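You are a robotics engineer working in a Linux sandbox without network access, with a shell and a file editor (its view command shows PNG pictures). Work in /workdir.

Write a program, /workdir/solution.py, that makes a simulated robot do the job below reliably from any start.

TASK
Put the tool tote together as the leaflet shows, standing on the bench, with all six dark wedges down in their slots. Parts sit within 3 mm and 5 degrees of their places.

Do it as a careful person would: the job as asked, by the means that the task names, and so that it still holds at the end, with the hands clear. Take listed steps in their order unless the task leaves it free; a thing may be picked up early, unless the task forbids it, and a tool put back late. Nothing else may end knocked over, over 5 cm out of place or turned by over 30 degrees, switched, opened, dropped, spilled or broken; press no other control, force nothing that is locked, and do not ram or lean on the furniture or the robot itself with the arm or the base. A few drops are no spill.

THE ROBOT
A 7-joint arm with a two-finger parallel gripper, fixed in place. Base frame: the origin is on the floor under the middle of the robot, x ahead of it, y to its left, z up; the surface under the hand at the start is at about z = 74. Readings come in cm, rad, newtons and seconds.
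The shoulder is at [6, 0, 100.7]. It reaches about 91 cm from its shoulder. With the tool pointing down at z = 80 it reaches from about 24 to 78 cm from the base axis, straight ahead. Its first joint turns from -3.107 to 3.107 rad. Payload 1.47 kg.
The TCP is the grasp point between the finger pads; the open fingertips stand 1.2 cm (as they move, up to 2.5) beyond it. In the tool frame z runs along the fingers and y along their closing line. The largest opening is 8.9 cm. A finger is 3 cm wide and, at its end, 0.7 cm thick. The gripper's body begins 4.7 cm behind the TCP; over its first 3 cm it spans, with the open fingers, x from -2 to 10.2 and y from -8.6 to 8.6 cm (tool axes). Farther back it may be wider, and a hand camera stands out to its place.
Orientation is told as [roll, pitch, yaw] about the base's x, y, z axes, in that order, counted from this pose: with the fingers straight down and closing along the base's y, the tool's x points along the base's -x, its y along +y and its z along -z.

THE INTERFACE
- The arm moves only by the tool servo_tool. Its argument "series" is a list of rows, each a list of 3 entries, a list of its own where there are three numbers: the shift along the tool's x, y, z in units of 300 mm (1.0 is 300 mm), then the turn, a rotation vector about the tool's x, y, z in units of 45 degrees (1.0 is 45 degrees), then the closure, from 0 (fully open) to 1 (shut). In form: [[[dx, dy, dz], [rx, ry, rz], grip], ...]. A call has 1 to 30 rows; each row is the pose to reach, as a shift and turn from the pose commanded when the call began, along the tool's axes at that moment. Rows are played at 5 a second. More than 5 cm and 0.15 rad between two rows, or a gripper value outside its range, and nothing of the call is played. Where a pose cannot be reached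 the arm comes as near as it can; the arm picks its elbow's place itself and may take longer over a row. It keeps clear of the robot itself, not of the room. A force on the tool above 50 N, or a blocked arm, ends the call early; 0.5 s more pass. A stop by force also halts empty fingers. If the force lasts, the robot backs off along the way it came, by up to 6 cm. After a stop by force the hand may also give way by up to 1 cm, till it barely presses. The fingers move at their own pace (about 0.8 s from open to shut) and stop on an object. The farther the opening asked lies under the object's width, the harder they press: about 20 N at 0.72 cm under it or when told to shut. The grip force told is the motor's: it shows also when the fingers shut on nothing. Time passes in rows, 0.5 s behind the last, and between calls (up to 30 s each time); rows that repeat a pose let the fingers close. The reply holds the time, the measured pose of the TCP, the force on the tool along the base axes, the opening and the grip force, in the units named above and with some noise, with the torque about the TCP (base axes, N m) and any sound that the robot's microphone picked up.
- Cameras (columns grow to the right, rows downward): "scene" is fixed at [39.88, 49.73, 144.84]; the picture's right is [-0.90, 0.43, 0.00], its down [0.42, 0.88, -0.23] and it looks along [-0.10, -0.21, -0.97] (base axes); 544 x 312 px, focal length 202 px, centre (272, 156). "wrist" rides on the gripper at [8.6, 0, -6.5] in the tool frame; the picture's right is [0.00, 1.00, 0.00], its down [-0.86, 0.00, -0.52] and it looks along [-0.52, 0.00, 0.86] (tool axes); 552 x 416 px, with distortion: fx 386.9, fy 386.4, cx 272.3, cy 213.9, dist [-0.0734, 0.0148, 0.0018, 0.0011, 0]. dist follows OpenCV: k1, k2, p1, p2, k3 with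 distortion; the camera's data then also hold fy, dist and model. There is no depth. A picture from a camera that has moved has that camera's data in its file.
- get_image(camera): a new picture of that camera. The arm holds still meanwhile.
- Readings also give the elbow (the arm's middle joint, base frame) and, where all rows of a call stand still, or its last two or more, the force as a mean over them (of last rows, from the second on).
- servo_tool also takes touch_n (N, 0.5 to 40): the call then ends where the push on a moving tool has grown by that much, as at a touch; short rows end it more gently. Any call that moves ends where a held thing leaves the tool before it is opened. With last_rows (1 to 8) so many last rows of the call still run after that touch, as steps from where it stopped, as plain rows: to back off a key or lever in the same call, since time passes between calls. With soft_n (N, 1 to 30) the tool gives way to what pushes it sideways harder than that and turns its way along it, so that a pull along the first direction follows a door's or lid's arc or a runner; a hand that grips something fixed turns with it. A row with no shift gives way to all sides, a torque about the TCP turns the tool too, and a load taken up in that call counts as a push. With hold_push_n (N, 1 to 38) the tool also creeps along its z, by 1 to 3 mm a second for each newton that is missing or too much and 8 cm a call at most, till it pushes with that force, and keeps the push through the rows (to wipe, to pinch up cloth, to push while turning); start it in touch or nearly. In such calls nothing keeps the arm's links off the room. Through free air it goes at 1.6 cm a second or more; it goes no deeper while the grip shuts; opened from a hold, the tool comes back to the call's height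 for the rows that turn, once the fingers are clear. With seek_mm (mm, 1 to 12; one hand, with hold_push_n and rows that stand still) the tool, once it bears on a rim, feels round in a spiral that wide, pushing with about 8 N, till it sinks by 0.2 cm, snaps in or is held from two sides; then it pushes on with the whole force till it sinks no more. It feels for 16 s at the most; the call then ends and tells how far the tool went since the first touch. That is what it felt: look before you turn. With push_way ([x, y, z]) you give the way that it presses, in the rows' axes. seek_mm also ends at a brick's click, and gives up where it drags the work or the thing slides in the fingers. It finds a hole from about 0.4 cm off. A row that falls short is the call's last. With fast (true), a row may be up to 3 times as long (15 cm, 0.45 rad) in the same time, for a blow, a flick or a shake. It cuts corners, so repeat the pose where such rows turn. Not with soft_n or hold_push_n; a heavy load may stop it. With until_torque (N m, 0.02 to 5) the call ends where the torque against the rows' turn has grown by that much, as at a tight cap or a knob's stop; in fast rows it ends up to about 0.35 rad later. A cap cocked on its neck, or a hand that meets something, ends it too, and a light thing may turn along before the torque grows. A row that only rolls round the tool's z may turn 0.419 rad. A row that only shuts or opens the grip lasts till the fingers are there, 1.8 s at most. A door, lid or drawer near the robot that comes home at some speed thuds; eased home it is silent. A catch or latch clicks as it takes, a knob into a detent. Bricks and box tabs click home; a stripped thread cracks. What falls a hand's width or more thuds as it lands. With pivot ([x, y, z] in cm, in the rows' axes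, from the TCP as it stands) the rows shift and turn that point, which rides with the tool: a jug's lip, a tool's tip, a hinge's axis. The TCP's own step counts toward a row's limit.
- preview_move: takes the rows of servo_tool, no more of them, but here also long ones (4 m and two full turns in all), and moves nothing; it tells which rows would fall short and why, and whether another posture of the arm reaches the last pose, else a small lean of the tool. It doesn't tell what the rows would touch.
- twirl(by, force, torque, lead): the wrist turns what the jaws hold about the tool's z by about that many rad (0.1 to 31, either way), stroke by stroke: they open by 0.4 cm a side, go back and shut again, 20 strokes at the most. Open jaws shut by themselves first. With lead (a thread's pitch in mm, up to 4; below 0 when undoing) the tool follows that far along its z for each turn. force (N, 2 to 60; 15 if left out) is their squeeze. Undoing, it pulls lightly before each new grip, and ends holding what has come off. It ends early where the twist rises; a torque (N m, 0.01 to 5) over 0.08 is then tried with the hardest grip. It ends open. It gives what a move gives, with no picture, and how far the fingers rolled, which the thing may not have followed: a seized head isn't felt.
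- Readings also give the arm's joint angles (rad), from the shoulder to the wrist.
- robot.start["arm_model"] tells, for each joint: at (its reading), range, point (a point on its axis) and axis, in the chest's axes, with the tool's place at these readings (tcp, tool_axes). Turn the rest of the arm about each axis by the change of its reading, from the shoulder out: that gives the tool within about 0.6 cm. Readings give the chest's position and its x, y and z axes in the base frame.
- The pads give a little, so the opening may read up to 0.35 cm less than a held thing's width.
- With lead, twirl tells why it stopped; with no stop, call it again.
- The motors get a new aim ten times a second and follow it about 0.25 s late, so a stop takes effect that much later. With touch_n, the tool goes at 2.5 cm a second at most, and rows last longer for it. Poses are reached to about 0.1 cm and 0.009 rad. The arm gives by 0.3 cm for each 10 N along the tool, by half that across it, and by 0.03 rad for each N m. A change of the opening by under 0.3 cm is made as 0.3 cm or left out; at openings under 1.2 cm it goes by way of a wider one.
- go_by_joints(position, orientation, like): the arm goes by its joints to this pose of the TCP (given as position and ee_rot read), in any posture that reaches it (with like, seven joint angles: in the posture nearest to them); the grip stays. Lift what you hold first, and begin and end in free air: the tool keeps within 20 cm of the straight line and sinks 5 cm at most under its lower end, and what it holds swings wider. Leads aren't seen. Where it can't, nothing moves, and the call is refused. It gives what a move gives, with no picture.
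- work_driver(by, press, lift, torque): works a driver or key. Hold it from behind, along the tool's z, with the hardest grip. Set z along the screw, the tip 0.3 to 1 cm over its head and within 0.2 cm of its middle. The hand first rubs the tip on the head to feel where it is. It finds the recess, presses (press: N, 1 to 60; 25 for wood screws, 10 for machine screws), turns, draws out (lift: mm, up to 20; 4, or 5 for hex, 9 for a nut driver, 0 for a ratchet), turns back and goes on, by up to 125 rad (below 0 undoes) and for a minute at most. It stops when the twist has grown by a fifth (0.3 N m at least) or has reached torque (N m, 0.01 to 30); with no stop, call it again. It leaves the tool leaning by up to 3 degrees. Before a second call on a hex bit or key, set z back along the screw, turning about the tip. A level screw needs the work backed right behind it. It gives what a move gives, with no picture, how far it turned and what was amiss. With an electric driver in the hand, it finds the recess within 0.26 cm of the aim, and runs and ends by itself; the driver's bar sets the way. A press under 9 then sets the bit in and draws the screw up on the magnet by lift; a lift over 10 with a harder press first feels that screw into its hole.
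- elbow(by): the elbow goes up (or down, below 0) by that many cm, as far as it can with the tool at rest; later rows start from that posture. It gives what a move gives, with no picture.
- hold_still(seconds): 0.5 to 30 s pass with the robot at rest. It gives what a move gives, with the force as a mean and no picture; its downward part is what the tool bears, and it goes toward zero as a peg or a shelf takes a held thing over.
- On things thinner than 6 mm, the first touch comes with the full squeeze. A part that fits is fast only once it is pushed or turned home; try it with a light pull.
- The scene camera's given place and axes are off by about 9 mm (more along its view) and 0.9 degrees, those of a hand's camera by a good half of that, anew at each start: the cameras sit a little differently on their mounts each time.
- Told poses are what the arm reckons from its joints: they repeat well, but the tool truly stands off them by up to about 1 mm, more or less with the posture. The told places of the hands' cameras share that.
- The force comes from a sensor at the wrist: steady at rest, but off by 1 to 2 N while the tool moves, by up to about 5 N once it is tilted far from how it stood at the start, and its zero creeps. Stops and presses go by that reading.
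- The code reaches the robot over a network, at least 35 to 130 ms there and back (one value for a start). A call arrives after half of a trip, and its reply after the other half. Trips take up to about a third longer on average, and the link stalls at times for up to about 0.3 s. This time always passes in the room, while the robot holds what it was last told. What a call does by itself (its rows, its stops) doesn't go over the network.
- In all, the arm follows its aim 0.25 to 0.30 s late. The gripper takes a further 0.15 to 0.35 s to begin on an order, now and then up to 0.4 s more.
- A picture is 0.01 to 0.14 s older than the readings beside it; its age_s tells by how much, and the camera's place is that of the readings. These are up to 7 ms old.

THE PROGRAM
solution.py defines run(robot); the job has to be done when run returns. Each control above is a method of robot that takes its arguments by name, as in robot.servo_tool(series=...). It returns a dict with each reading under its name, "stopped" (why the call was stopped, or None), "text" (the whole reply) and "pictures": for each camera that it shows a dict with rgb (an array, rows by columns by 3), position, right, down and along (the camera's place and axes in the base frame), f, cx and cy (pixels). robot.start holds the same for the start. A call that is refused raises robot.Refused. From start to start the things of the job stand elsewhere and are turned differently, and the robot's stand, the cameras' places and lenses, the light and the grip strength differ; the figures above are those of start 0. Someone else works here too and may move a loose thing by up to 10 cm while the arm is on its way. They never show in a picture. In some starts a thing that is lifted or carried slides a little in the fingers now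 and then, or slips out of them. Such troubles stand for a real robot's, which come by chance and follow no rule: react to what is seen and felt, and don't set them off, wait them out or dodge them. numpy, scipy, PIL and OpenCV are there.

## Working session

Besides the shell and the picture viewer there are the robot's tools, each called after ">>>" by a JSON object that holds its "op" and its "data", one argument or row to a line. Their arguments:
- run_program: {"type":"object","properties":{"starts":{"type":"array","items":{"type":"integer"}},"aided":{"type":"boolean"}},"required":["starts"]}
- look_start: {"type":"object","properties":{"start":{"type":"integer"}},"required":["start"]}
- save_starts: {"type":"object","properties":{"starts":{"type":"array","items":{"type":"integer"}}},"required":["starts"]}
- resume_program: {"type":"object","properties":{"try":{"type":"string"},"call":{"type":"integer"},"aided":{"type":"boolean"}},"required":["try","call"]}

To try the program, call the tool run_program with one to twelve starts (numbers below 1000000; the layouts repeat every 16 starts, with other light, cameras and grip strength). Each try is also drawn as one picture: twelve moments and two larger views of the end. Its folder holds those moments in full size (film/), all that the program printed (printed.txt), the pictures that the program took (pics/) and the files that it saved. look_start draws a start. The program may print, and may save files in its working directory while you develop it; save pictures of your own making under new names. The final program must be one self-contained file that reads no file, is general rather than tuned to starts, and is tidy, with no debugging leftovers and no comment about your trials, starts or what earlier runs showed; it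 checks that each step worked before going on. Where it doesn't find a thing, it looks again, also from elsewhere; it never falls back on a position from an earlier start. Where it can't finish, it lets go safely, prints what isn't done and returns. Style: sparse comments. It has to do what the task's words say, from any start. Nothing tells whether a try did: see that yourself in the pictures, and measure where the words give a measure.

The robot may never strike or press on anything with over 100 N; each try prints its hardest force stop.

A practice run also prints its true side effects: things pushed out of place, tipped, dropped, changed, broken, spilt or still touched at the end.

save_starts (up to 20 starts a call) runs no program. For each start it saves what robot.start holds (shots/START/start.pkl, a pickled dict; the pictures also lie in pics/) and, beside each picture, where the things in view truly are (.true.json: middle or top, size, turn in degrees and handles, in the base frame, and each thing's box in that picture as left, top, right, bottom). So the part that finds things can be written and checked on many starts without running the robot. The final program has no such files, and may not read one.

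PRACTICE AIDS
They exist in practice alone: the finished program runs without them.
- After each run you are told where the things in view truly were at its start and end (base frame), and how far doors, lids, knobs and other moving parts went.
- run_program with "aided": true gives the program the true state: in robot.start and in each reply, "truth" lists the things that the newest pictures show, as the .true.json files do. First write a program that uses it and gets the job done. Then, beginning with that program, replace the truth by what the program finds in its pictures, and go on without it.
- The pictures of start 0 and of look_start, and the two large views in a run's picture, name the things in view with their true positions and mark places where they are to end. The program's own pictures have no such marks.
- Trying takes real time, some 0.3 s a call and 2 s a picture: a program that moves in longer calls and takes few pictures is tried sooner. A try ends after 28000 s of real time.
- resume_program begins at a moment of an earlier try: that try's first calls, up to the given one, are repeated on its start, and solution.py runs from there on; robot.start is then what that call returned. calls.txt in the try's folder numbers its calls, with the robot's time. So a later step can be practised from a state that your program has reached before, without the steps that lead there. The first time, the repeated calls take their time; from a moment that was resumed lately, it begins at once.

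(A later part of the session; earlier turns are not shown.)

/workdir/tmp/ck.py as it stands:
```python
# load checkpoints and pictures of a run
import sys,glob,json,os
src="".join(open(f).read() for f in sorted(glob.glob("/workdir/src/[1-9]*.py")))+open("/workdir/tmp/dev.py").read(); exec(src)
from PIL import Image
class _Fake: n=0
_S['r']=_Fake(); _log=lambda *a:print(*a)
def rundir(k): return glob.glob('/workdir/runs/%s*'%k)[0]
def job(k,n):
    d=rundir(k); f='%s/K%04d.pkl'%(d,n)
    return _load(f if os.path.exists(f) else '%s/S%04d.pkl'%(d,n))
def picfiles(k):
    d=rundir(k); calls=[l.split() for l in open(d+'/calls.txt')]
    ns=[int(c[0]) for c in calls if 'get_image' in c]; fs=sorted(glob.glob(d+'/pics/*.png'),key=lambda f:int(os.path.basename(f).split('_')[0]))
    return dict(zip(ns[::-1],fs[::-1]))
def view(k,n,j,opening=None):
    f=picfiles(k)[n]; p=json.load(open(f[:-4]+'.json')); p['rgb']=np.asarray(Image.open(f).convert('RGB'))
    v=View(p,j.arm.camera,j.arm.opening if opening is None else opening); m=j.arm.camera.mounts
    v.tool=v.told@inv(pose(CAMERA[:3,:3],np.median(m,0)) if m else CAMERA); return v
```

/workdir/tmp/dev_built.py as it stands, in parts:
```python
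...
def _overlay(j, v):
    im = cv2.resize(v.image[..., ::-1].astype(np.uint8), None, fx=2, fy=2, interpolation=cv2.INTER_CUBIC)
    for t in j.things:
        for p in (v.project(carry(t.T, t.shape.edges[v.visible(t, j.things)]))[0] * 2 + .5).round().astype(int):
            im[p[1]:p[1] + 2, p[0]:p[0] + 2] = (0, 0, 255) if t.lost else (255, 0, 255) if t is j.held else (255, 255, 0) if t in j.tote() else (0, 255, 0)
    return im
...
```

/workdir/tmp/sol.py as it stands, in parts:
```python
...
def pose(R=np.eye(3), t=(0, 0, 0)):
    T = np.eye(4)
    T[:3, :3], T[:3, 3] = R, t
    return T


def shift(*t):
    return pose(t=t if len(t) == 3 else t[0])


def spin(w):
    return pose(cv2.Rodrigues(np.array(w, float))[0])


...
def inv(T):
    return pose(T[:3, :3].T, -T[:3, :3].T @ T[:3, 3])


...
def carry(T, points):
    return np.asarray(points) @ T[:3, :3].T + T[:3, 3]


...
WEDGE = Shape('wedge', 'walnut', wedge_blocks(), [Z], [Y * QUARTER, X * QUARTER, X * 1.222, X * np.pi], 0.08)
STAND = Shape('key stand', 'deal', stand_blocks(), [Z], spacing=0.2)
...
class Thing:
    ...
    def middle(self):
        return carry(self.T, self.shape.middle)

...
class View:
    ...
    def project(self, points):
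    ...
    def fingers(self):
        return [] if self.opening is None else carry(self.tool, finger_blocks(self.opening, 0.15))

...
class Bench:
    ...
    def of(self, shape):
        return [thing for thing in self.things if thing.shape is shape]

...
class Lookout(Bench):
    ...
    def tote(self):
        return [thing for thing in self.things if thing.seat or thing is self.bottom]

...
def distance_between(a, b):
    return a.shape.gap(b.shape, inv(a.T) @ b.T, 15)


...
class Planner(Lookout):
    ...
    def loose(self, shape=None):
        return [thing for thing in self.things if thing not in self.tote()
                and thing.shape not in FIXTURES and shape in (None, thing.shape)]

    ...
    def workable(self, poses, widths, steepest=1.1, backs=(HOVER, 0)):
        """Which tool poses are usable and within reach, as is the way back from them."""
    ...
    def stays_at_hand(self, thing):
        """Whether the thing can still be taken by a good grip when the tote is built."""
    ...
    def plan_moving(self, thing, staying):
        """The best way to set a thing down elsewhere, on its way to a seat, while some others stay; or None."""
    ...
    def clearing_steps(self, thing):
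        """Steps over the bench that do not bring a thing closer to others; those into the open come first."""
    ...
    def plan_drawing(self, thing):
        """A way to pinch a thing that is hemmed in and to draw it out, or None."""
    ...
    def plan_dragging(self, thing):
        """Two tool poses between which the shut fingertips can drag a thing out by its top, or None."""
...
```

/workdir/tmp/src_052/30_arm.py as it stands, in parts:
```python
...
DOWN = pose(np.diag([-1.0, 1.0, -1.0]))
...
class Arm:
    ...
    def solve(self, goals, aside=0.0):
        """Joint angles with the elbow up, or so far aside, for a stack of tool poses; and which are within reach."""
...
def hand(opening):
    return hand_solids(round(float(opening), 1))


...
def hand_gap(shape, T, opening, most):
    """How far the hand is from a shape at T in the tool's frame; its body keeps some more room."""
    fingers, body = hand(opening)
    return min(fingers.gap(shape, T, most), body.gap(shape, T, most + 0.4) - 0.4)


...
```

```bash
cd /workdir; sed -n 250,480p src/50_plan.py
```

```text
        homes = self.place_of(seat) @ grasps.G[index]
        fixed = [part for part in self.tote() if seat.shape is HANDLE or (part.seat and part.seat.step > seat.step)]

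        @functools.lru_cache(None)
        def at_seat(i, until):
            poses = [self.place_of(seat, depth) @ grasps.G[i] for depth in np.linspace(until, left, 4)]
            return self.hindrances(poses + [poses[0] @ shift(0, 0, -back) for back in (2, 4)], grasps.width[i], fixed)

        for thing, twin in itertools.product(things, seat.shape.twins):
            poses = thing.T @ twin @ grasps.G[index]
            far = 0.015 * norm(thing.middle - self.place_of(seat)[:3, 3])
            if left == seat.start or norm(rotvec(inv(self.place_of(seat)) @ thing.T @ twin)) < 1:
                for k in np.nonzero(self.workable(poses, grasps.width[index], 0.8))[0]:
                    cost = rows[k][1] + tilts(poses[k]) + far + 0.15 * self.arm.swing(poses[k], homes[k])
                    options.append((cost, k, thing, twin))
        best = None
        for cost, k, thing, twin in sorted(options, key=lambda option: option[0]):
            if best and cost > best.cost - 0.2:
                break
            i, _, until = rows[k]
            G, width, there = grasps.G[i], grasps.width[i], at_seat(i, until)
            if there is None:
                continue
            here = self.in_the_way_of(thing, thing.T @ twin @ G, width, [thing, *self.tote()])
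            if here is not None:
                plan = Plan(thing, twin, G, width, until, cost, (here | there | swept | self.burden(thing)) - {thing})
                best = plan if best is None or plan.cost < best.cost else best
        return best

    def stays_at_hand(self, thing):
        """Whether the thing can still be taken by a good grip when the tote is built."""
        grasps, twins, fixed = grasps_of(thing.shape), thing.shape.twins, self.tote_to_be()
        grips = np.argsort(self.grip_costs(thing.shape, thing.T))[:16]
        poses = np.concatenate([thing.T @ twin @ grasps.G[grips] for twin in twins])
        widths = np.tile(grasps.width[grips], len(twins))
        return any(self.in_the_way_of(thing, poses[k], widths[k] + 1, fixed) is not None
                   for k in np.nonzero(self.workable(poses, widths))[0])

    def free_spots(self, thing, rest):
        """Poses on the bench with room round them, clear of the work on the tote, and their costs."""
        reach, shape = 19 if self.open_seats(END) else 15, thing.shape
        taken = [other.corners for other in self.things if other is not thing]
        taken.append(carry(self.tote_to_be()[0].T, box(-reach, reach, -7.5, 7.5, 0, 0)))
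        bench = Chart.covered([self.outline])
        room = Chart(np.minimum(Chart.distances(Chart.covered(taken)).values, 3 * Chart.distances(1 - bench).values))
        grid = Chart.SPOTS[::3, ::3][bench[::3, ::3] > 0]
        awkward = np.maximum(0, np.abs(norm(grid - self.arm.shoulder[:2]) - 48) - 12)
        far = 0.02 * norm(grid - thing.middle[:2]) + 0.01 * norm(grid - self.bottom.middle[:2])
        far += sum(3 * (norm(grid - stop) < 6) for stop in thing.stops)
        skin, rows = np.r_[shape.hull, carry(inv(rest), underside(carry(rest, shape.skin), 1.2))], []
        for turn in np.linspace(0, 2 * np.pi, 24 if shape.radius > 8 else 12, endpoint=False):
            T = shift(0, 0, self.level) @ spin(turn * Z) @ self.square @ rest
            least = room(grid[:, None] + carry(T, skin)[:, :2]).min(1)
            costs = far + 0.1 * awkward + 0.5 * np.maximum(0, 5 - least) + self.unrest * self.dice.random(len(grid))
            costs[least < 1.5] = np.inf
            for _ in range(12):
                k = costs.argmin()
                rows += [(shift(*grid[k], 0) @ T, costs[k])] if costs[k] < np.inf else []
                costs[norm(grid - grid[k]) < 7] = np.inf
        return np.array([T for T, _ in rows]).reshape(-1, 4, 4), np.array([cost for _, cost in rows])

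    def resting_places(self, thing, rests, steepest, margin):
        """The free places for a thing: their poses, the cost of going on from each, and of each grip there.

        A thing that has fallen over may need several moves, with a new grip for each, to reach its seat.
        """
        shape, grasps, tables = thing.shape, grasps_of(thing.shape), []
        relief = self.relief([other for other in self.things if other is not thing] + self.tote_to_be(), margin)
        for rest in rests:
            spots, costs = self.free_spots(thing, rest)
            for twin in shape.twins if len(spots) else ():
                grips = np.nonzero(usable(rest @ twin @ grasps.G, grasps.width, -0.02, steepest))[0]
                _, samples, family = np.unique(grasps.family[grips], return_index=True, return_inverse=True)
                good = np.zeros((len(spots), len(samples)), bool)
                for k, i in enumerate(grips[samples]):
                    skin = hand_skin(grasps.width[i] + SPARE)
                    skin = underside(carry(rest @ twin @ grasps.G[i], np.r_[skin, skin - HOVER * Z]), 1.3)
                    skin = carry(inv(rest), skin) @ spots[:, :3, :3].transpose(0, 2, 1) + spots[:, None, :3, 3]
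                    good[:, k] = (skin[..., 2] > relief(skin)).all(1)
                at, by = np.nonzero(good)
                tried = grips[samples[by]]
                good[at, by] = self.workable(spots[at] @ twin @ grasps.G[tried], grasps.width[tried])
                table = np.where(good[:, family], self.grip_costs(shape, rest @ twin)[grips] + 2, np.inf)
                tables.append((rest, spots @ twin, costs, grips, table.astype(np.float32)))
        to_seat = np.full(len(grasps.G), 30.0)
        for i, cost, _ in (row for seat in self.open_seats(shape) for row in self.seat_grips(seat, seat.start)):
            to_seat[i] = min(to_seat[i], cost + 2)
        to_seat[tilts(grasps.G) > 0.75] = np.inf
        for _ in range(4):
            onward = [np.min([(table + to_seat[grips]).min(1, initial=99) for other, _, _, grips, table in tables
                              if other is rest], 0) + costs for rest, _, costs, _, _ in tables]
            for (_, _, _, grips, table), ahead in zip(tables, onward):
                to_seat[grips] = np.minimum(to_seat[grips], (table + ahead[:, None]).min(0))
        return [(spots, ahead, grips, table) for (_, spots, _, grips, table), ahead in zip(tables, onward)]

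    def best_spot(self, thing, G, width, spots, costs):
        """The cheapest of these spots at which the thing can be set down by this grip, and its cost; or None."""
        order = np.argsort(costs)[:min(30, (costs < 99).sum())]
        for k in order[self.workable(spots[order] @ G, width)]:
            if self.in_the_way_of(thing, spots[k] @ G, width, self.tote()) in (set(), {thing}):
                return spots[k], costs[k]

    def plan_moving(self, thing, staying):
        """The best way to set a thing down elsewhere, on its way to a seat, while some others stay; or None."""
        shape, grasps, best = thing.shape, grasps_of(thing.shape), None
        for rests, steepest, margin in (shape.rests[:1], 0.3, 1.5), (shape.rests, 1.1, 1.0), (shape.rests, 1.1, 0.5):
            if steepest < 1 and abs(thing.T[2, 2]) < 0.97:
                continue
            places, ahead = self.resting_places(thing, rests, steepest, margin), np.full(len(grasps.G), np.inf)
            for _, onward, grips, table in places:
                ahead[grips] = np.minimum(ahead[grips], (table + onward[:, None]).min(0))
            costs, tried = ahead + self.grip_costs(shape, thing.T), collections.Counter()
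            for angle in 0, 0.2, -0.2, 0.4, -0.4:
                skew, index = spin_about(1.5 * Z, angle * X), np.argsort(costs)[:(costs < 99).sum()]
                for i in index[self.workable(thing.T @ grasps.G[index] @ skew, grasps.width[index])]:
                    G, width, penalty = grasps.G[i], grasps.width[i], 8 * abs(angle)
                    tried[angle, grasps.family[i]] += 1
                    if (best and costs[i] + penalty > best.cost - 0.3) or tried[angle, grasps.family[i]] > 8:
                        continue
                    here = self.in_the_way_of(thing, thing.T @ G @ skew, width, [thing, *staying, *self.tote()])
                    offers = ((spots, onward + table[:, grips == i].min(1, initial=99))
                              for spots, onward, grips, table in places)
                    there = here is not None and self.best_spot(thing, G, width, *map(np.concatenate, zip(*offers)))
                    if there:
                        plan = Plan(thing, np.eye(4), G, width, there[0], costs[i] - ahead[i] + there[1] + penalty,
                                    here | self.burden(thing), skew)
                        best = plan if best is None or plan.cost < best.cost else best
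            if best and best.cost < 34:
                break
        return best

    def spot_for_held(self):
        """A free pose on the bench for what is held, with the grip as it is, or None."""
        thing, G, below = self.held, inv(self.hold), levelled(self.held.T, self.level)
        if (thing.T[2, 2] > 0.99 and Chart(Chart.covered([self.outline]))(below[:3, 3])
                and all(thing.shape.gap(other.shape, inv(below) @ other.T, 0.6) > 0.5
                        for other in self.things if other is not thing)
                and self.best_spot(thing, G, self.width, below[None], np.zeros(1))):
            return below
        for rest, twin in itertools.product(thing.shape.rests, thing.shape.twins):
            if tilts(rest @ twin @ G) < 1.1:
                spots, costs = self.free_spots(thing, rest @ twin)
                found = self.best_spot(thing, G, self.width, spots,
                                       costs + [0.2 * self.arm.swing(self.arm.T, T @ G) for T in spots])
                if found:
                    return found[0]

    def clearing_steps(self, thing):
        """Steps over the bench that do not bring a thing closer to others; those into the open come first."""
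        def gaps(step):
            moved = [Thing(thing.shape, shift(k * step) @ thing.T) for k in (0, 0.2, 0.4, 0.7, 1)]
            return [min(5, *(distance_between(a, b) for b in self.things if b is not thing)) for a in moved]

        inside, rows = Chart.distances(1 - Chart.covered([self.outline])), []
        for step in (5 * carry(spin(turn * Z), X) for turn in np.arange(16) * np.pi / 8):
            room, margin = gaps(step), min(5, inside(thing.middle + step))
            if min(room) > room[0] - 0.3 and margin > 0:
                rows.append((sum(room) + margin + 3 * self.unrest * self.dice.random(), step))
        return [step for _, step in sorted(rows, key=lambda row: -row[0])]

    def plan_drawing(self, thing):
        """A way to pinch a thing that is hemmed in and to draw it out, or None."""
        if all(distance_between(thing, other) > 4 for other in self.things if other is not thing):
            return None
        grasps, steps, fixed = grasps_of(thing.shape, True), self.clearing_steps(thing), [thing, *self.tote()]
        poses = thing.T @ grasps.G
        order = np.argsort(tilts(poses) - 0.7 * np.log(grasps.area) + self.unrest * self.dice.random(len(poses)))
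        for i in order[self.workable(poses[order], grasps.width[order])]:
            width = grasps.width[i]
            for step in steps if self.in_the_way_of(thing, poses[i], width, fixed) == set() else ():
                path = np.array([shift(k * step) @ poses[i] for k in (0.2, 0.5, 1)])
                if self.workable(path, width).all() and self.hindrances(path, width, self.tote()) in (set(), {thing}):
                    return Plan(thing, np.eye(4), grasps.G[i], width, shift(step) @ thing.T, 0, set())

    def plan_dragging(self, thing):
        """Two tool poses between which the shut fingertips can drag a thing out by its top, or None."""
        shape, fingers, others = thing.shape, hand(0)[0], [other for other in self.things if other is not thing]

        def top(offset):
            plumb = thing.middle + offset + np.outer(np.arange(10, -1, -0.05), Z)
            return plumb[shape.inside(carry(inv(thing.T), plumb))][:1]

        for step in self.clearing_steps(thing):
            spots = np.concatenate([top(k * step) for k in (0, -0.08, 0.2)])
            for lean, spot, side, quarters in itertools.product((0, 0.3, 0.6), spots, (0, 0.5, -0.5, 1, -1), range(4)):
                T = spin((heading(step) + side) * Z) @ spin(lean * Y) @ spin(quarters * QUARTER * Z) @ DOWN
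                tips = carry(T, fingers.hull)
                T = shift(spot - tips[tips[:, 2] < tips[:, 2].min() + 0.1].mean(0)) @ T
                if lean and fingers.gap(shape, inv(T) @ thing.T) < -0.12:
                    continue
                poses = np.array([T @ shift(0, 0, -4), T, shift(step / 2) @ T, shift(step) @ T])
                if self.workable(poses, 0, backs=(0,)).all() and all(
                        hand_gap(other.shape, inv(P) @ other.T, 0, 0.5) > 0.3 for P in poses for other in others):
                    return poses[[1, 3]]

    def good_sites(self, sites, margin):
        """Yields those poses of the bottom at which all the work is within reach and clear of the fixtures."""
        for some in np.array_split(sites, len(sites) // 100 + 1):
            poses = some[:, None] @ working_poses()
            poses[..., :3, 3] += margin * unit((poses[..., :3, 3] - self.arm.shoulder) * [1, 1, 0])
            reached = self.arm.solve(poses)[1].reshape(len(some), 2, -1)
            for site in some[reached[..., :3].all((1, 2)) & reached[..., 3].any(1)]:
                ends = [site @ shift(left * seat.way) @ seat.T for seat in self.steps[0] for left in (0, 3, 6)]
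                hands = [site @ T @ shift(0, 0, k) for T in working_poses() for k in (0, 5)]
                if (not self.swept(END, ends, 0.3 + margin) - set(self.loose())
                        and self.hindrances(hands, 2.4, []) is not None):
                    yield site

    def plan_sliding(self, hemmed=()):
        """The best way to slide the bottom to a good site, well away from the things that it hems in; or None."""
        bottom, grasps, best = self.bottom, grasps_of(BOTTOM), None
        steps = np.arange(-13.5, 14, 1.5)
        moves = np.array(list(itertools.product(steps, steps, np.linspace(-0.6, 0.6, 13))))
        moves = moves[np.argsort(norm(moves * [1, 1, 12]))]
        sites = (bottom.T @ shift(x, y, 0) @ spin(turn * Z) for x, y, turn in moves)
        sites = np.array([T for T in sites if all(BOTTOM.gap(t.shape, inv(T) @ t.T, 5) > 4 for t in hemmed)])
        grips = sorted(np.nonzero((tilts(grasps.G) < 0.3) & (grasps.area > 2.5))[0], key=lambda i: tilts(grasps.G[i]))
        for site in itertools.islice(self.good_sites(sites, 2.0), 25):
            path, cost = line(bottom.T, site, 1.5), 0.2 * BOTTOM.apart(site, bottom.T)
            swept = self.swept(BOTTOM, path)
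            for i in grips if swept <= set(self.loose()) - set(hemmed) else ():
                G, width = grasps.G[i], grasps.width[i]
                if self.workable(np.array([bottom.T, site]) @ G, width).all():
                    here = self.in_the_way_of(bottom, bottom.T @ G, width, [bottom, *hemmed])
                    there = self.hindrances([T @ G for T in path], width, hemmed)
                    if here is not None and there is not None:
                        plan = Plan(bottom, np.eye(4), G, width, site, cost, here | there | swept)
                        best = plan if best is None or plan.cost < best.cost else best
                        break
        return best
```

```bash
cd /workdir; export OMP_NUM_THREADS=1; grep -n "TROUBLE\|== next\|take \|found\|find \|cand" runs/053_start366/log.txt | head -n 50 | cut -c1-220; ls runs/053_start366/*.jpg | tail -n 3
cat > tmp/t13b.py <<'EOF'
exec(open('/workdir/tmp/ck.py').read())
k='053_start366'; j=job(k,865); w=j.loose(WEDGE)[0]
B=j.bottom.T
print('wedge in bottom frame',(inv(B)@w.T).round(2), carry(inv(B),w.corners).min(0).round(1),carry(inv(B),w.corners).max(0).round(1))
print([(t.shape.name,round(distance_between(w,t),2)) for t in j.things if t is not w])
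print('stand',carry(inv(B),j.of(STAND)[0].corners).min(0).round(1),carry(inv(B),j.of(STAND)[0].corners).max(0).round(1),'shoulder',carry(inv(B),j.arm.shoulder).round(1))
print('steps',[ (s@B[:3,:3]).round(1).tolist() for s in j.clearing_steps(w)])
pf=picfiles(k); ims=[]
for n in [c for c in sorted(pf) if c>821][:4]:
    v=view(k,n,j); ims.append(_overlay(j,v)[::2,::2]); print(n,v.project(w.middle[None]))
cv2.imwrite('/workdir/tmp/v.png',np.vstack([np.hstack(ims[:2]),np.hstack(ims[2:])]))
EOF
python3 tmp/t13b.py
```

```text
2:  28 == next end done 0 clock 59.8 cpu 38
3:  28 take handle bar [56.2, 34.6, 74.7] G [7.5, 0.0, 2.6] tilt 0.0 w 2.4 goal [62.0, 29.0, 73.9]
12:  51 == next end done 0 clock 136.0 cpu 59
13:  51 take wedge [36.2, 19.3, 76.0] G [-0.6, 0.0, 4.35] tilt 0.0 w 2.4 goal [48.5, -1.0, 73.9]
22:  73 == next end done 0 clock 181.3 cpu 66
23:  73 take wedge [33.4, 25.8, 76.0] G [0.6, 0.0, 4.35] tilt 0.0 w 2.4 goal [21.5, 35.0, 73.9]
32:  93 == next end done 0 clock 214.0 cpu 68
33:  93 take wedge [44.0, 9.3, 76.1] G [-0.2, 0.0, 4.74] tilt 0.42 w 2.4 goal [8.0, 39.5, 73.9]
40: 104 TROUBLE the wedge slipped out
41: 104 == next end done 0 clock 238.8 cpu 71
42: 104 find wedge [36.0, 23.1, 76.0]
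43: 114   cand [(0.86, 117, [39.3, 21.3, 74.5], [-1.0, 0.0, -0.0]), (0.86, 117, [39.3, 21.3, 74.5], [-1.0, -0.0, -0.0]), (0.49, 122, [39.2, 21.2, 75.0], [-0.0, 0.9, 0.3])] cpu 74
44: 114   found [39.3, 21.3, 74.5] up [-1.0, 0.0, -0.0]
45: 114 take end [61.5, 11.7, 82.2] G [0.0, 0.0, 16.65] tilt 0.0 w 1.4 goal 0.0
73: 181 == next end done 1 clock 377.8 cpu 85
74: 181 take wedge [29.3, 39.5, 76.0] G [-0.6, 0.0, 4.35] tilt 0.0 w 2.4 goal [20.0, 51.5, 73.9]
83: 204 == next end done 1 clock 421.7 cpu 88
84: 204 take end [38.5, 53.4, 82.2] G [0.0, 0.0, 16.65] tilt 0.0 w 1.4 goal 0.0
110: 264 == next wedge done 2 clock 509.0 cpu 93
111: 264 take wedge [21.4, 35.1, 76.0] G [1.66, 0.0, 4.77] tilt 0.26 w 2.4 goal 0.7
126: 293 == next wedge done 3 clock 554.6 cpu 96
127: 293 take wedge [20.1, 51.4, 76.0] G [1.66, 0.0, 4.77] tilt 0.26 w 2.4 goal 0.7
142: 323 == next wedge done 4 clock 603.1 cpu 102
143: 323 take wedge [48.5, -1.0, 76.0] G [1.66, 0.0, 4.77] tilt 0.26 w 2.4 goal 0.7
158: 354 == next wedge done 5 clock 658.3 cpu 105
159: 354 take wedge [17.8, 27.2, 76.0] G [1.66, 0.0, 4.77] tilt 0.26 w 2.4 goal 0.7
174: 386 == next side done 6 clock 733.2 cpu 113
175: 386 take side [68.1, 7.2, 76.6] G [-1.3, 0.0, 4.85] tilt 0.0 w 1.2 goal 0.0
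181: 396 TROUBLE the side has slid in the fingers
189: 410 == next side done 6 clock 786.0 cpu 118
190: 410 take side [30.6, 42.5, 76.6] G [-1.3, 0.0, 4.85] tilt 0.0 w 1.2 goal 0.0
215: 470 == next side done 7 clock 877.9 cpu 123
216: 470 take side [29.9, 54.0, 76.6] G [-1.3, 0.0, 4.85] tilt 0.0 w 1.2 goal 0.0
241: 532 == next divider done 8 clock 986.7 cpu 136
242: 532 take divider [51.7, 6.7, 75.9] G [-0.0, 0.0, 2.85] tilt 0.0 w 1.2 goal 0.0
263: 582 == next divider done 9 clock 1070.9 cpu 141
264: 582 take divider [14.7, 42.4, 75.9] G [-0.0, 0.0, 2.85] tilt 0.0 w 1.2 goal 0.0
270: 594 TROUBLE the divider has slid in the fingers
277: 607 == next divider done 9 clock 1129.0 cpu 144
278: 607 take divider [30.3, 42.4, 75.9] G [-0.0, 0.0, 2.85] tilt 0.0 w 1.2 goal 0.0
300: 656 == next handle bar done 10 clock 1202.0 cpu 149
301: 656 take handle bar [62.0, 29.0, 74.7] G [-7.5, 0.0, 2.6] tilt 0.01 w 2.4 goal 20.9
329: 697 == next handle bar done 10 clock 1275.6 cpu 159
330: 697 take handle bar [30.7, 41.9, 86.9] G [9.0, 0.0, 1.75] tilt 0.11 w 2.4 goal 4.6
355: 730 == next handle bar done 10 clock 1333.1 cpu 166
356: 730 take handle bar [42.7, 30.2, 88.2] G [-7.5, 0.0, 1.75] tilt 0.01 w 2.4 goal 2.6
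358: 734 TROUBLE things have moved
359: 734 == next handle bar done 10 clock 1343.7 cpu 168
360: 734 take handle bar [42.6, 30.3, 87.9] G [-7.5, 0.0, 1.75] tilt 0.06 w 2.4 goal 2.6
381: 772 == next handle bar done 10 clock 1399.3 cpu 179
runs/053_start366/L0798.jpg
runs/053_start366/L0807.jpg
runs/053_start366/L0821.jpg
wedge in bottom frame [[-0.    0.83  0.56 -0.32]
 [-0.    0.56 -0.83 10.36]
 [-1.   -0.   -0.    0.57]
 [ 0.    0.    0.    1.  ]] [-0.7  6.2 -0. ] [ 3.  10.6  1.2]
[('bottom', np.float64(1.43)), ('leaflet', 15), ('end', np.float64(4.53)), ('end', np.float64(7.97)), ('side', np.float64(8.21)), ('side', np.float64(1.43)), ('key stand', np.float64(4.04)), ('handle bar', np.float64(9.07)), ('divider', np.float64(2.84)), ('divider', np.float64(2.82)), ('wedge', 15), ('wedge', np.float64(10.73)), ('wedge', np.float64(8.99)), ('wedge', np.float64(10.98)), ('wedge', np.float64(7.87))]
stand [-14.6  15.3   0. ] [17.8 19.3  2.8] shoulder [ 9.7 47.1 26.7]
steps [[3.6, 3.5, -0.0], [-5.0, 0.1, 0.0], [4.6, 1.9, -0.0], [-3.5, 3.6, 0.0], [-4.6, 2.0, 0.0]]
824 (array([[385.18097503, 142.40347308]]), array([ True]))
828 (array([[144.44699856,  55.40519427]]), array([ True]))
832 (array([[152.27238041, 130.81535671]]), array([ True]))
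836 (array([[375.22615953,  75.66285229]]), array([ True]))
```

View /workdir/runs/053_start366/film.png

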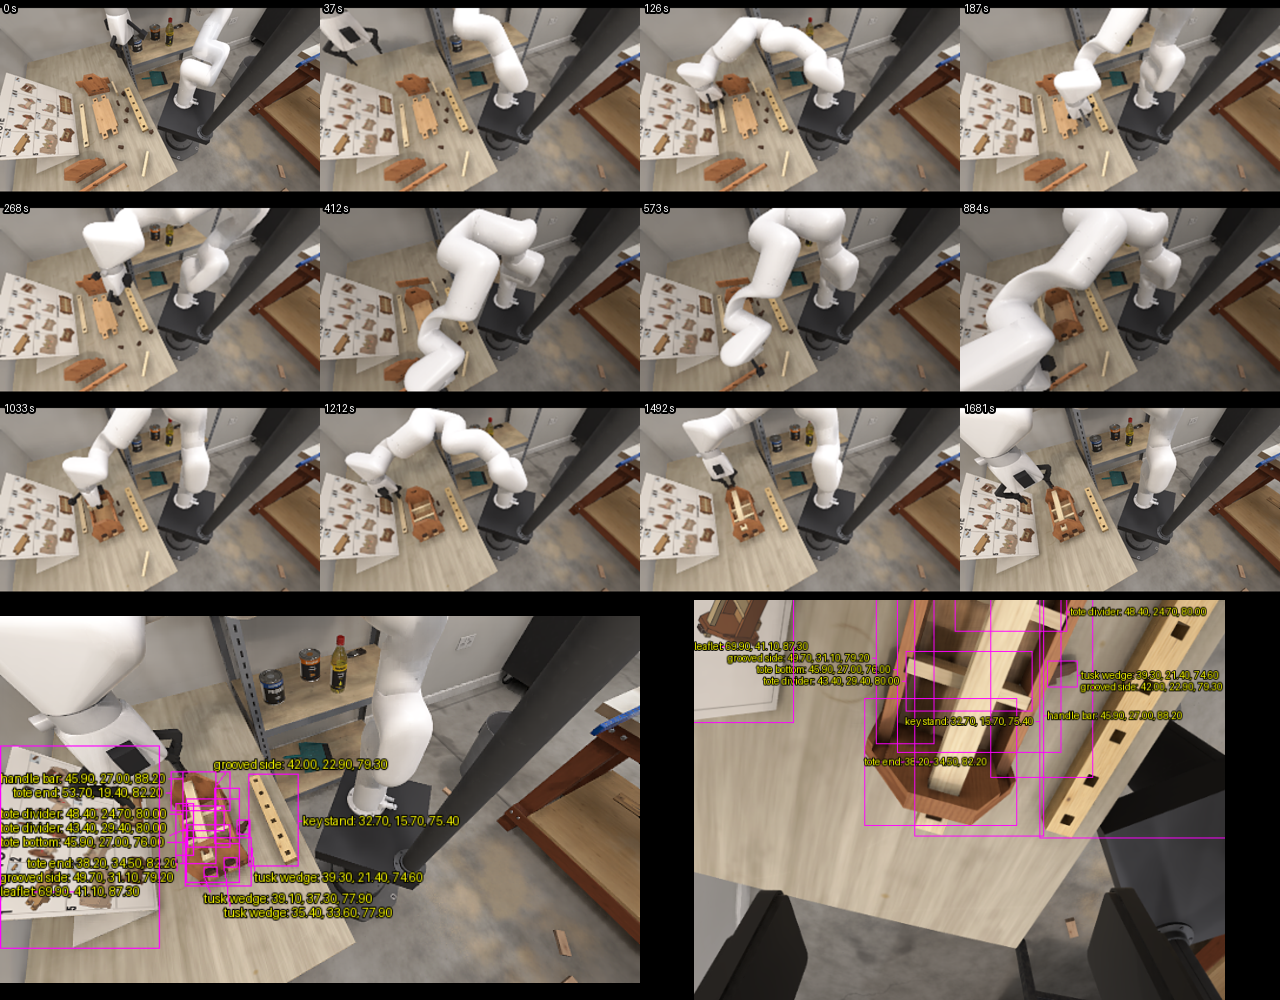

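```bash
cd /workdir; export OMP_NUM_THREADS=1; cat > tmp/t14b.py <<'EOF'
exec(open('/workdir/tmp/ck.py').read())
k='053_start366'; j=job(k,865); w=j.loose(WEDGE)[0]
B=j.bottom.T; fingers=hand(0)[0]; others=[t for t in j.things if t is not w]
print('j7 range',j.arm.limits[6] if hasattr(j.arm,'limits') else [k for k in j.arm.__dict__])
for along in (0.6,1.6,3.2):
  spot=carry(w.T,[-0.6,0,along]); print('spot',carry(inv(B),spot).round(1))
  for lean,ld in [(0,0)]+[(l,d) for l in (0.15,0.3,0.5) for d in (-0.8,0,0.8)]:
    row=''
    for yaw in np.arange(36)*np.pi/18:
        T=pose(B[:3,:3])@spin(ld*Z)@spin(-lean*X)@spin((yaw-ld)*Z)@DOWN
        tips=carry(T,fingers.hull); T=shift(spot-tips[tips[:,2]<tips[:,2].min()+0.1].mean(0))@T
        P=np.array([T,T@shift(0,0,-4)])
        free=all(hand_gap(o.shape,inv(Q)@o.T,0,0.5)>0.3 for Q in P for o in others)
        ok=j.workable(P,0,backs=(0,)).all(); r=j.arm.solve(P)[1].all()
        row+='#' if free and ok else 'w' if free and r else 'r' if free else '.'
    print(lean,ld,row)
j=job(k,104); j.things[0].lost=False
j=job(k,181); w=[t for t in j.loose(WEDGE) if abs(t.T[2,2])<.5][0]
for n in (181,264,386,532,656,783):
    j=job(k,n); w=[t for t in j.loose(WEDGE) if abs(t.T[2,2])<.5][0]; t=time.time()
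    p=j.plan_moving(w,()); print(n,len(j.tote()),'at hand',j.stays_at_hand(w),'move',p and (round(p.cost,1),len(p.blockers)),'draw',bool(j.plan_drawing(w)),'drag',j.plan_dragging(w) is not None,round(time.time()-t))
EOF
python3 tmp/t14b.py; sed -n 1,124p src/30_arm.py
```

```text
j7 range ['robot', 'reply', 'camera', 'zero', 'pivots', 'axes', 'twists', 'home', 'shoulder', 'T', 'asked']
spot [0.  9.9 1.2]
0 0 ..........................rrr.......
0.15 -0.8 ....................................
0.15 0 ...........................r........
0.15 0.8 ....................................
0.3 -0.8 ...........................r........
0.3 0 ..........................rrr.......
0.3 0.8 ..........................##........
0.5 -0.8 ..........................#rrrrrrrr.
0.5 0 rrr..rrrrrrrrr..rrrrrrrrrrrrrrrrrrrr
0.5 0.8 ....................rrrrwwwww.......
spot [0.6 9.  1.2]
0 0 ...........................r........
0.15 -0.8 ....................................
0.15 0 ....................................
0.15 0.8 ....................................
0.3 -0.8 ....................................
0.3 0 ....................................
0.3 0.8 ....................................
0.5 -0.8 ................................r...
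0.5 0 rr.r.............rrrrr...........rrr
0.5 0.8 .....................rr.............
spot [1.5 7.7 1.2]
0 0 ....................................
0.15 -0.8 ....................................
0.15 0 ....................................
0.15 0.8 ....................................
0.3 -0.8 ....................................
0.3 0 ....................................
0.3 0.8 ....................................
0.5 -0.8 ....................................
0.5 0 ....................................
0.5 0.8 ....................................
181 1 at hand False move None draw True drag True 11
264 2 at hand False move (np.float64(16.2), 0) draw True drag True 4
386 6 at hand False move (np.float64(15.0), 0) draw True drag True 4
532 8 at hand False move None draw False drag False 8
656 10 at hand False move None draw False drag False 7
783 12 at hand False move None draw False drag False 8

# ---------------------------------------------------------------- arm

DOWN = pose(np.diag([-1.0, 1.0, -1.0]))
FULL = 8.88
LOWEST, HIGHEST = np.array([[-1.5, -1.3, -1, 0.5, -1.7, 0.2, -2.65], [2.0, 1.5, 1, 3.08, 1.7, 2.7, 2.65]])


class Trouble(Exception):
    """A step went otherwise than planned."""


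class Arm:
    def __init__(self, robot):
        self.robot, self.reply, self.camera = robot, robot.start, Camera()
        model = robot.start['arm_model']
        chest = pose(np.transpose(robot.start['chest axes']), robot.start['chest position'])
        self.zero, self.pivots = np.array(model['at']), carry(chest, model['point'])
        self.axes = unit(np.array(model['axis']) @ chest[:3, :3].T)
        self.twists = [pose(np.cross(np.eye(3), axis), np.cross(pivot, axis)) * np.c_[[1, 1, 1, 0]]
                       for pivot, axis in zip(self.pivots, self.axes)]
        self.home = chest @ pose(np.transpose(model['tool_axes']), model['tcp'])
        self.shoulder = self.pivots[1]
        self.T, self.asked = self.measured, FULL

    @property
    def measured(self):
        return pose(Rotation.from_euler('xyz', self.reply['ee_rot']).as_matrix(), self.reply['position']) @ DOWN

    @property
    def opening(self):
        return self.reply['opening']

    @property
    def joints(self):
        return np.array(self.reply['joint angles'])

    def forward(self, q):
        """Tool poses, and the joints' pivots and axes, for rows of joint angles."""
        T, pivots, axes = np.tile(np.eye(4), (len(q), 1, 1)), [], []
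        for pivot, axis, K, angle in zip(self.pivots, self.axes, self.twists, (q - self.zero).T[..., None, None]):
            pivots.append(T[:, :3, :3] @ pivot + T[:, :3, 3])
            axes.append(T[:, :3, :3] @ axis)
            T = T @ (np.eye(4) + np.sin(angle) * K + (1 - np.cos(angle)) * (K @ K))
        return T @ self.home, np.stack(pivots, 1), np.stack(axes, 1)

    def solve(self, goals, aside=0.0):
        """Joint angles with the elbow up, or so far aside, for a stack of tool poses; and which are within reach."""
        goals = np.reshape(goals, (-1, 4, 4))
        azimuth = heading((goals[:, :3, 3] - 25 * goals[:, :3, 2] - self.shoulder).T)
        q = np.tile([0, 0.3, 0, 1.5, 0, 1.3, 0], (len(goals), 1))
        q[:, 0], q[:, 2], q[:, 6] = azimuth - 0.6 * aside, aside, wrap(azimuth - heading(goals[:, :3, 0].T))
        used = [0, 1, 3, 4, 5, 6]
        for _ in range(12):
            T, pivots, axes = self.forward(q)
            error = np.c_[goals[:, :3, 3] - T[:, :3, 3], 15 * np.cross(T[:, :3, :3], goals[:, :3, :3], axis=1).sum(2)]
            reached = norm(error) < 0.03
            if reached.all():
                break
            J = np.dstack([np.cross(axes, T[:, None, :3, 3] - pivots), 30 * axes])[:, used]
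            change = np.linalg.solve(J @ J.transpose(0, 2, 1) + 0.5 * np.eye(6), J @ error[..., None])[..., 0]
            q[:, used] += change / np.maximum(1, np.abs(change).max(1) / 0.6)[:, None]
            q = np.clip(q, LOWEST, HIGHEST)
        return q, reached & (norm((pivots[:, 5] - self.shoulder)[:, :2]) > 15)

    def links(self, q):
        """Points in the forearm and the wrist for rows of joint angles.

        Near the limit of its last joint the arm may swing its elbow aside, so that posture counts as well.
        """
        (T, pivots, _), near_limit = self.forward(q), np.abs(q[:, 6]) > 2.2
        swung = pivots.copy()
        if near_limit.any():
            swung[near_limit] = self.forward(self.solve(T[near_limit], -np.sign(q[near_limit, 6]))[0])[1]
        forearm = [P[:, 5] + k * (P[:, 3] - P[:, 5]) for P in (pivots, swung) for k in (0, 0.3, 0.6)]
        return np.stack([*forearm, pivots[:, 6]], 1)

    def swing(self, A, B):
        """How far the hand has to turn between two poses, as its camera cannot pass on the robot's side."""
        bearings = heading((np.array([A, B])[:, :3, 3] - self.shoulder).T)
        return abs(np.subtract(*(bearings - wrap(bearings - heading(np.c_[A[:, 0], B[:, 0]])))))

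    def between(self, qa, qb):
        ends = self.forward(np.array([qa, qb]))[0]
        sweep = np.abs(qb - qa)
        n = int(max(norm(ends[0, :3, 3] - ends[1, :3, 3]) / 1.8, (sweep[0] + sweep[4:].sum()) / 0.1)) + 2
        return list(self.forward(np.linspace(qa, qb, n))[0])

    def follow(self, poses, opening=None, **options):
        """Plays the poses as rows. Tells whether the last was reached with no stop."""
        if opening is not None:
            self.asked = opening
        poses = [T for A, B in zip([self.T, *poses], poses) for T in line(A, B, 4.5, 0.13)]
        for first in range(0, len(poses), 25):
            part = poses[first:first + 25]
            rows = [[(D[:3, 3] / 30).tolist(), (rotvec(D) / (np.pi / 4)).tolist(), 1 - self.asked / FULL]
                    for D in inv(self.T) @ np.array(part)]
            self.reply = self.robot.servo_tool(series=rows, **options)
            self.T = part[-1]
            if self.reply['stopped'] or 'out of reach' in self.reply['text']:
                self.T = self.measured
                return False
        return True

    def move(self, goal, step=1.0, **options):
        return self.follow(line(self.T, goal, step, min(0.1, step / 12)), **options)

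    def set_opening(self, opening):
        self.follow([self.T] * 3, opening)

    @property
    def felt(self):
        return np.array(self.reply.get('mean force', self.reply['ft_force']))

    def force(self):
        self.follow([self.T] * 3)
        return self.felt

    def by_joints(self, goal):
        self.reply = self.robot.go_by_joints(
            position=goal[:3, 3].tolist(), like=self.solve(goal)[0][0].tolist(),
            orientation=Rotation.from_matrix((goal @ DOWN)[:3, :3]).as_euler('xyz').tolist())
        self.T = self.measured
```

```bash
cd /workdir; grep -n "TROUBLE\|== next\|take " runs/053_start370/log.txt | sed -n '/divider/,$p' | cut -c1-150 | head -30; n=$(grep -n "== next divider" runs/053_start370/log.txt | head -1 | cut -d: -f1); t=$(grep -n "TROUBLE" runs/053_start370/log.txt | head -1 | cut -d: -f1); sed -n "$((t-45)),$((t+14))p" runs/053_start370/log.txt | cut -c1-215
```

```text
217: 492 == next divider done 8 clock 951.4 cpu 135
218: 492 take divider [17.0, 49.8, 75.9] G [-0.0, 0.0, 2.85] tilt 0.0 w 1.2 goal 0.0
253: 556 TROUBLE the divider does not enter
260: 573 == next divider done 8 clock 1083.7 cpu 151
261: 573 take divider [23.0, 54.5, 75.9] G [-0.0, 0.0, 2.85] tilt 0.0 w 1.2 goal 0.0
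298: 648 TROUBLE the divider does not enter
305: 666 == next divider done 8 clock 1225.9 cpu 165
306: 666 take divider [17.0, 52.9, 75.9] G [-0.0, 0.0, 3.2] tilt 0.0 w 1.2 goal 0.0
356: 773 TROUBLE the divider does not enter
363: 792 == next divider done 8 clock 1425.0 cpu 193
364: 792 take divider [59.1, 27.5, 75.9] G [-0.0, 0.0, 3.2] tilt 0.0 w 1.2 goal 0.0
398: 856 TROUBLE the divider does not enter
407: 890 == next divider done 8 clock 1597.0 cpu 212
408: 890 take divider [56.0, 18.5, 75.9] G [-0.0, 0.0, 2.85] tilt 0.0 w 1.2 goal 0.0
461:1023 == next divider done 9 clock 1799.9 cpu 226
462:1023 take divider [78.3, 4.8, 75.9] G [-3.8, 0.0, 2.85] tilt 0.0 w 1.2 goal [63.5, 12.5, 73.9]
471:1045 == next divider done 9 clock 1849.4 cpu 229
472:1045 take divider [63.3, 12.4, 75.9] G [-0.0, 0.0, 2.85] tilt 0.0 w 1.2 goal 0.0
499:1104 == next handle bar done 10 clock 1941.0 cpu 236
500:1104 take handle bar [40.9, 31.9, 74.6] G [7.5, 0.0, 2.6] tilt 0.0 w 2.4 goal 20.9
528:1143 == next handle bar done 10 clock 2011.2 cpu 245
529:1143 take handle bar [59.9, 31.0, 87.3] G [-9.0, 0.0, 2.25] tilt 0.08 w 2.4 goal 4.6
554:1176 == next handle bar done 10 clock 2069.2 cpu 254
555:1176 take handle bar [48.3, 43.2, 87.7] G [7.5, 0.0, 1.75] tilt 0.08 w 2.4 goal 2.6
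576:1214 == next handle bar done 10 clock 2139.2 cpu 266
587:1228 == next wedge done 11 clock 2183.8 cpu 284
588:1228 take wedge [25.2, 64.7, 76.0] G [1.2, 0.0, 4.35] tilt 0.0 w 2.4 goal 0.7
603:1266 == next wedge done 12 clock 2250.3 cpu 289
604:1266 take wedge [65.4, 6.2, 76.0] G [1.2, 0.0, 4.35] tilt 0.0 w 2.4 goal 0.7
 477 look held 0.95/140 d[0.07, -0.0, -0.17] r[-0.0, -0.003, 0.001] left 9.36 miss [[0.8, 0.6, 0.6], [0.8, 0.3, -0.6]] rot [-0.001, -0.005, 0.002] tote 0.78/198 [45.63, 46.9, 73.87]  
 477 pass_ledge
 479 look held 0.93/140 d[0.07, -0.0, -0.17] r[-0.0, -0.003, 0.001] left 6.96 miss [[-0.6, -0.1, -0.2], [-0.6, -0.4, 0.2]] rot [-0.004, 0.002, 0.001] tote 0.76/172 [45.62, 46.93, 73.86]  
 479 advance 0.3
 481 look held 0.93/140 d[0.07, 0.0, -0.17] r[-0.0, -0.003, 0.001] left 4.95 miss [[-1.0, -0.0, -0.2], [-1.0, -0.2, 0.2]] rot [-0.004, 0.002, 0.001] tote 0.75/139 [45.61, 46.93, 73.87]  
 483 look held 0.92/140 d[0.06, -0.0, -0.19] r[0.0, 0.001, 0.001] left 0.38 miss [[-1.0, -0.2, -0.7], [-1.0, -0.5, 0.7]] rot [-0.004, 0.006, 0.002] tote 0.81/45 [45.61, 46.93, 73.87]  
 489   creep False steps 5 of 0.7 F [-0.7, -0.6, -0.5, -0.6, -0.2, 2.3]
 492 look  tote 0.80/196 [45.59, 46.95, 73.85]  
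 492 check True False [0.02, 0.05, 0.0] [0.0, 0.0, -0.0]
 492 == next divider done 8 clock 951.4 cpu 135
 492 take divider [17.0, 49.8, 75.9] G [-0.0, 0.0, 2.85] tilt 0.0 w 1.2 goal 0.0
 495 look  tote 0.00/0 [45.59, 46.95, 73.87]  
 498 look held 0.88/96 d[-0.04, 0.01, 0.05] r[0.004, -0.002, -0.001] tote 0.00/0 [45.59, 46.95, 73.87]  
 498   opening 1.2
 498   route low 36 4 top 12.0
 502 look held 0.91/96 d[-0.04, 0.0, 0.03] r[0.002, -0.002, -0.002] left 8.02 miss [[-6.4, 8.9, -0.1], [-7.1, 8.9, 0.1]] rot [-0.002, 0.002, -0.007] tote 0.73/387 [45.6, 46.87, 73.85]  
 502   route short 0 4 top 11.2
 504 look held 0.84/96 d[-0.04, 0.0, 0.03] r[0.001, -0.002, -0.002] left 4.96 miss [[-5.9, 0.9, -0.1], [-5.8, 0.9, 0.1]] rot [-0.001, 0.003, 0.001] tote 0.75/317 [45.61, 46.92, 73.88]  
 504 align 4.0 0
 506 look held 0.90/96 d[-0.04, 0.0, 0.03] r[0.001, -0.002, -0.001] left 4.66 miss [[-0.1, -1.9, -3.0], [-0.9, -1.7, 3.1]] rot [-0.057, 0.004, -0.007] tote 0.74/300 [45.6, 46.93, 73.87]  
 508 look held 0.93/96 d[-0.04, 0.0, 0.03] r[0.001, -0.002, -0.001] left 4.53 miss [[-0.3, -1.0, -2.9], [-0.1, -0.9, 3.0]] rot [-0.055, 0.0, 0.002] tote 0.70/312 [45.6, 46.94, 73.87]  
 514   creep False steps 5 of 0.59 F [-0.4, -0.4, -0.5, -0.5, 0.0, 1.4]
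 515 look held 0.95/96 d[-0.04, 0.0, 0.04] r[0.0, -0.002, -0.001] left 4.16 miss [[-1.1, -1.1, -2.8], [-0.7, -0.9, 2.8]] rot [-0.052, 0.001, 0.003] tote 0.74/319 [45.6, 46.92, 73.86]  
 515 withdraw
 516 align 4.0 1
 518 look held 0.89/96 d[-0.04, 0.0, 0.04] r[0.001, -0.002, -0.001] left 4.66 miss [[-0.8, -1.5, -2.9], [-0.8, -1.3, 3.0]] rot [-0.055, 0.004, 0.001] tote 0.74/343 [45.57, 46.91, 73.9]  
 520 look held 0.94/96 d[-0.04, 0.0, 0.04] r[0.0, -0.002, -0.001] left 4.56 miss [[0.4, -1.0, -3.1], [0.0, -0.8, 3.2]] rot [-0.058, 0.001, -0.003] tote 0.74/336 [45.57, 46.93, 73.86]  
 522 look held 0.90/96 d[-0.04, 0.0, 0.04] r[0.0, -0.002, -0.001] left 4.59 miss [[0.1, -1.7, -2.9], [-0.1, -1.5, 2.9]] rot [-0.054, -0.003, -0.002] tote 0.75/339 [45.61, 46.93, 73.88]  
 527   creep False steps 4 of 0.65 F [-0.5, -0.5, -0.5, 0.3, 1.4]
 528 look held 0.95/96 d[-0.04, 0.0, 0.04] r[0.0, -0.002, -0.001] left 4.23 miss [[-0.5, -1.6, -2.7], [-0.6, -1.5, 2.8]] rot [-0.051, -0.002, -0.0] tote 0.76/319 [45.56, 46.93, 73.85]  
 528 withdraw
 529 align 4.0 2
 531 look held 0.92/96 d[-0.04, 0.0, 0.04] r[0.001, -0.002, -0.001] left 4.66 miss [[0.0, -0.8, -2.9], [-0.0, -0.7, 2.9]] rot [-0.054, 0.006, -0.001] tote 0.75/350 [45.57, 46.94, 73.85]  
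 533 look held 0.93/96 d[-0.04, 0.0, 0.04] r[0.0, -0.002, -0.001] left 4.59 miss [[0.5, -2.1, -3.2], [0.1, -1.9, 3.2]] rot [-0.06, -0.002, -0.003] tote 0.76/339 [45.59, 46.94, 73.86]  
 535 look held 0.94/96 d[-0.04, 0.0, 0.04] r[0.0, -0.002, -0.001] left 4.57 miss [[0.4, -1.8, -2.9], [0.3, -1.6, 3.0]] rot [-0.055, -0.001, -0.001] tote 0.75/343 [45.57, 46.95, 73.86]  
 540   creep False steps 4 of 0.63 F [-0.4, -0.3, -0.2, 0.2, 1.3]
 541 look held 0.95/96 d[-0.04, 0.0, 0.04] r[0.0, -0.002, -0.001] left 4.27 miss [[0.6, -2.0, -3.0], [0.5, -1.9, 3.1]] rot [-0.057, -0.0, -0.001] tote 0.72/329 [45.57, 46.93, 73.9]  
 541 withdraw
 542 align 4.0 3
 544 look held 0.90/96 d[-0.04, 0.0, 0.04] r[0.001, -0.002, -0.001] left 4.71 miss [[-1.0, -1.0, -2.8], [-1.3, -0.8, 2.9]] rot [-0.053, 0.0, -0.003] tote 0.72/364 [45.57, 46.92, 73.86]  
 546 look held 0.92/96 d[-0.04, 0.0, 0.04] r[0.0, -0.002, -0.001] left 4.52 miss [[-0.9, -1.4, -2.9], [-1.2, -1.2, 3.0]] rot [-0.055, -0.0, -0.003] tote 0.72/361 [45.57, 46.96, 73.86]  
 548 look held 0.95/96 d[-0.04, 0.0, 0.04] r[0.0, -0.002, -0.001] left 4.55 miss [[-0.6, -1.7, -3.1], [-0.3, -1.5, 3.1]] rot [-0.058, 0.008, 0.002] tote 0.73/354 [45.56, 46.94, 73.85]  
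 554   creep False steps 5 of 0.61 F [-0.2, -0.2, -0.3, -0.3, 0.4, 1.6]
 555 look held 0.95/96 d[-0.04, 0.0, 0.04] r[0.0, -0.002, -0.001] left 4.18 miss [[-1.4, -1.6, -2.9], [-1.0, -1.5, 2.9]] rot [-0.055, 0.008, 0.004] tote 0.74/325 [45.56, 46.94, 73.84]  
 555 withdraw
 556 TROUBLE the divider does not enter
 557 look held 0.89/96 d[-0.04, 0.0, 0.04] r[0.0, -0.002, -0.001] left 4.77 miss [[-0.8, -0.9, -3.0], [-0.5, -0.7, 3.1]] rot [-0.057, 0.008, 0.003] tote 0.75/368 [45.56, 46.96, 73.86]  
 557 set_down
 557   route low 40 1 top 12.0
 562 look held 0.88/96 d[-0.04, 0.0, 0.05] r[-0.002, -0.002, 0.0] left -1.51 miss [[177.6, 107.3, -0.0], [177.7, 107.3, 0.1]] rot [-0.001, 0.009, 0.001] tote 0.33/7 [45.56, 46.96, 73.87]  
 570   creep False steps 6 of 2.5 F [-0.2, -0.3, -0.3, -0.3, -0.3, 0.3, 2.1]
 573 look  tote 0.29/46 [45.56, 46.96, 73.87]  
 573 == next divider done 8 clock 1083.7 cpu 151
 573 take divider [23.0, 54.5, 75.9] G [-0.0, 0.0, 2.85] tilt 0.0 w 1.2 goal 0.0
 575 look  tote 0.34/45 [45.56, 46.96, 73.87]  
 578 look held 0.90/97 d[0.07, 0.0, 0.05] r[-0.002, -0.003, 0.0] tote 0.00/0 [45.56, 46.96, 73.87]  
 578   opening 1.2
 578   route low 37 4 top 12.0
 582 look held 0.92/97 d[0.07, 0.0, 0.04] r[0.001, -0.003, -0.002] left 7.95 miss [[-6.9, 7.4, -0.1], [-6.8, 7.4, 0.1]] rot [-0.001, -0.005, 0.001] tote 0.72/463 [45.55, 46.95, 73.82]  
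 582   route short 0 4 top 11.1
```

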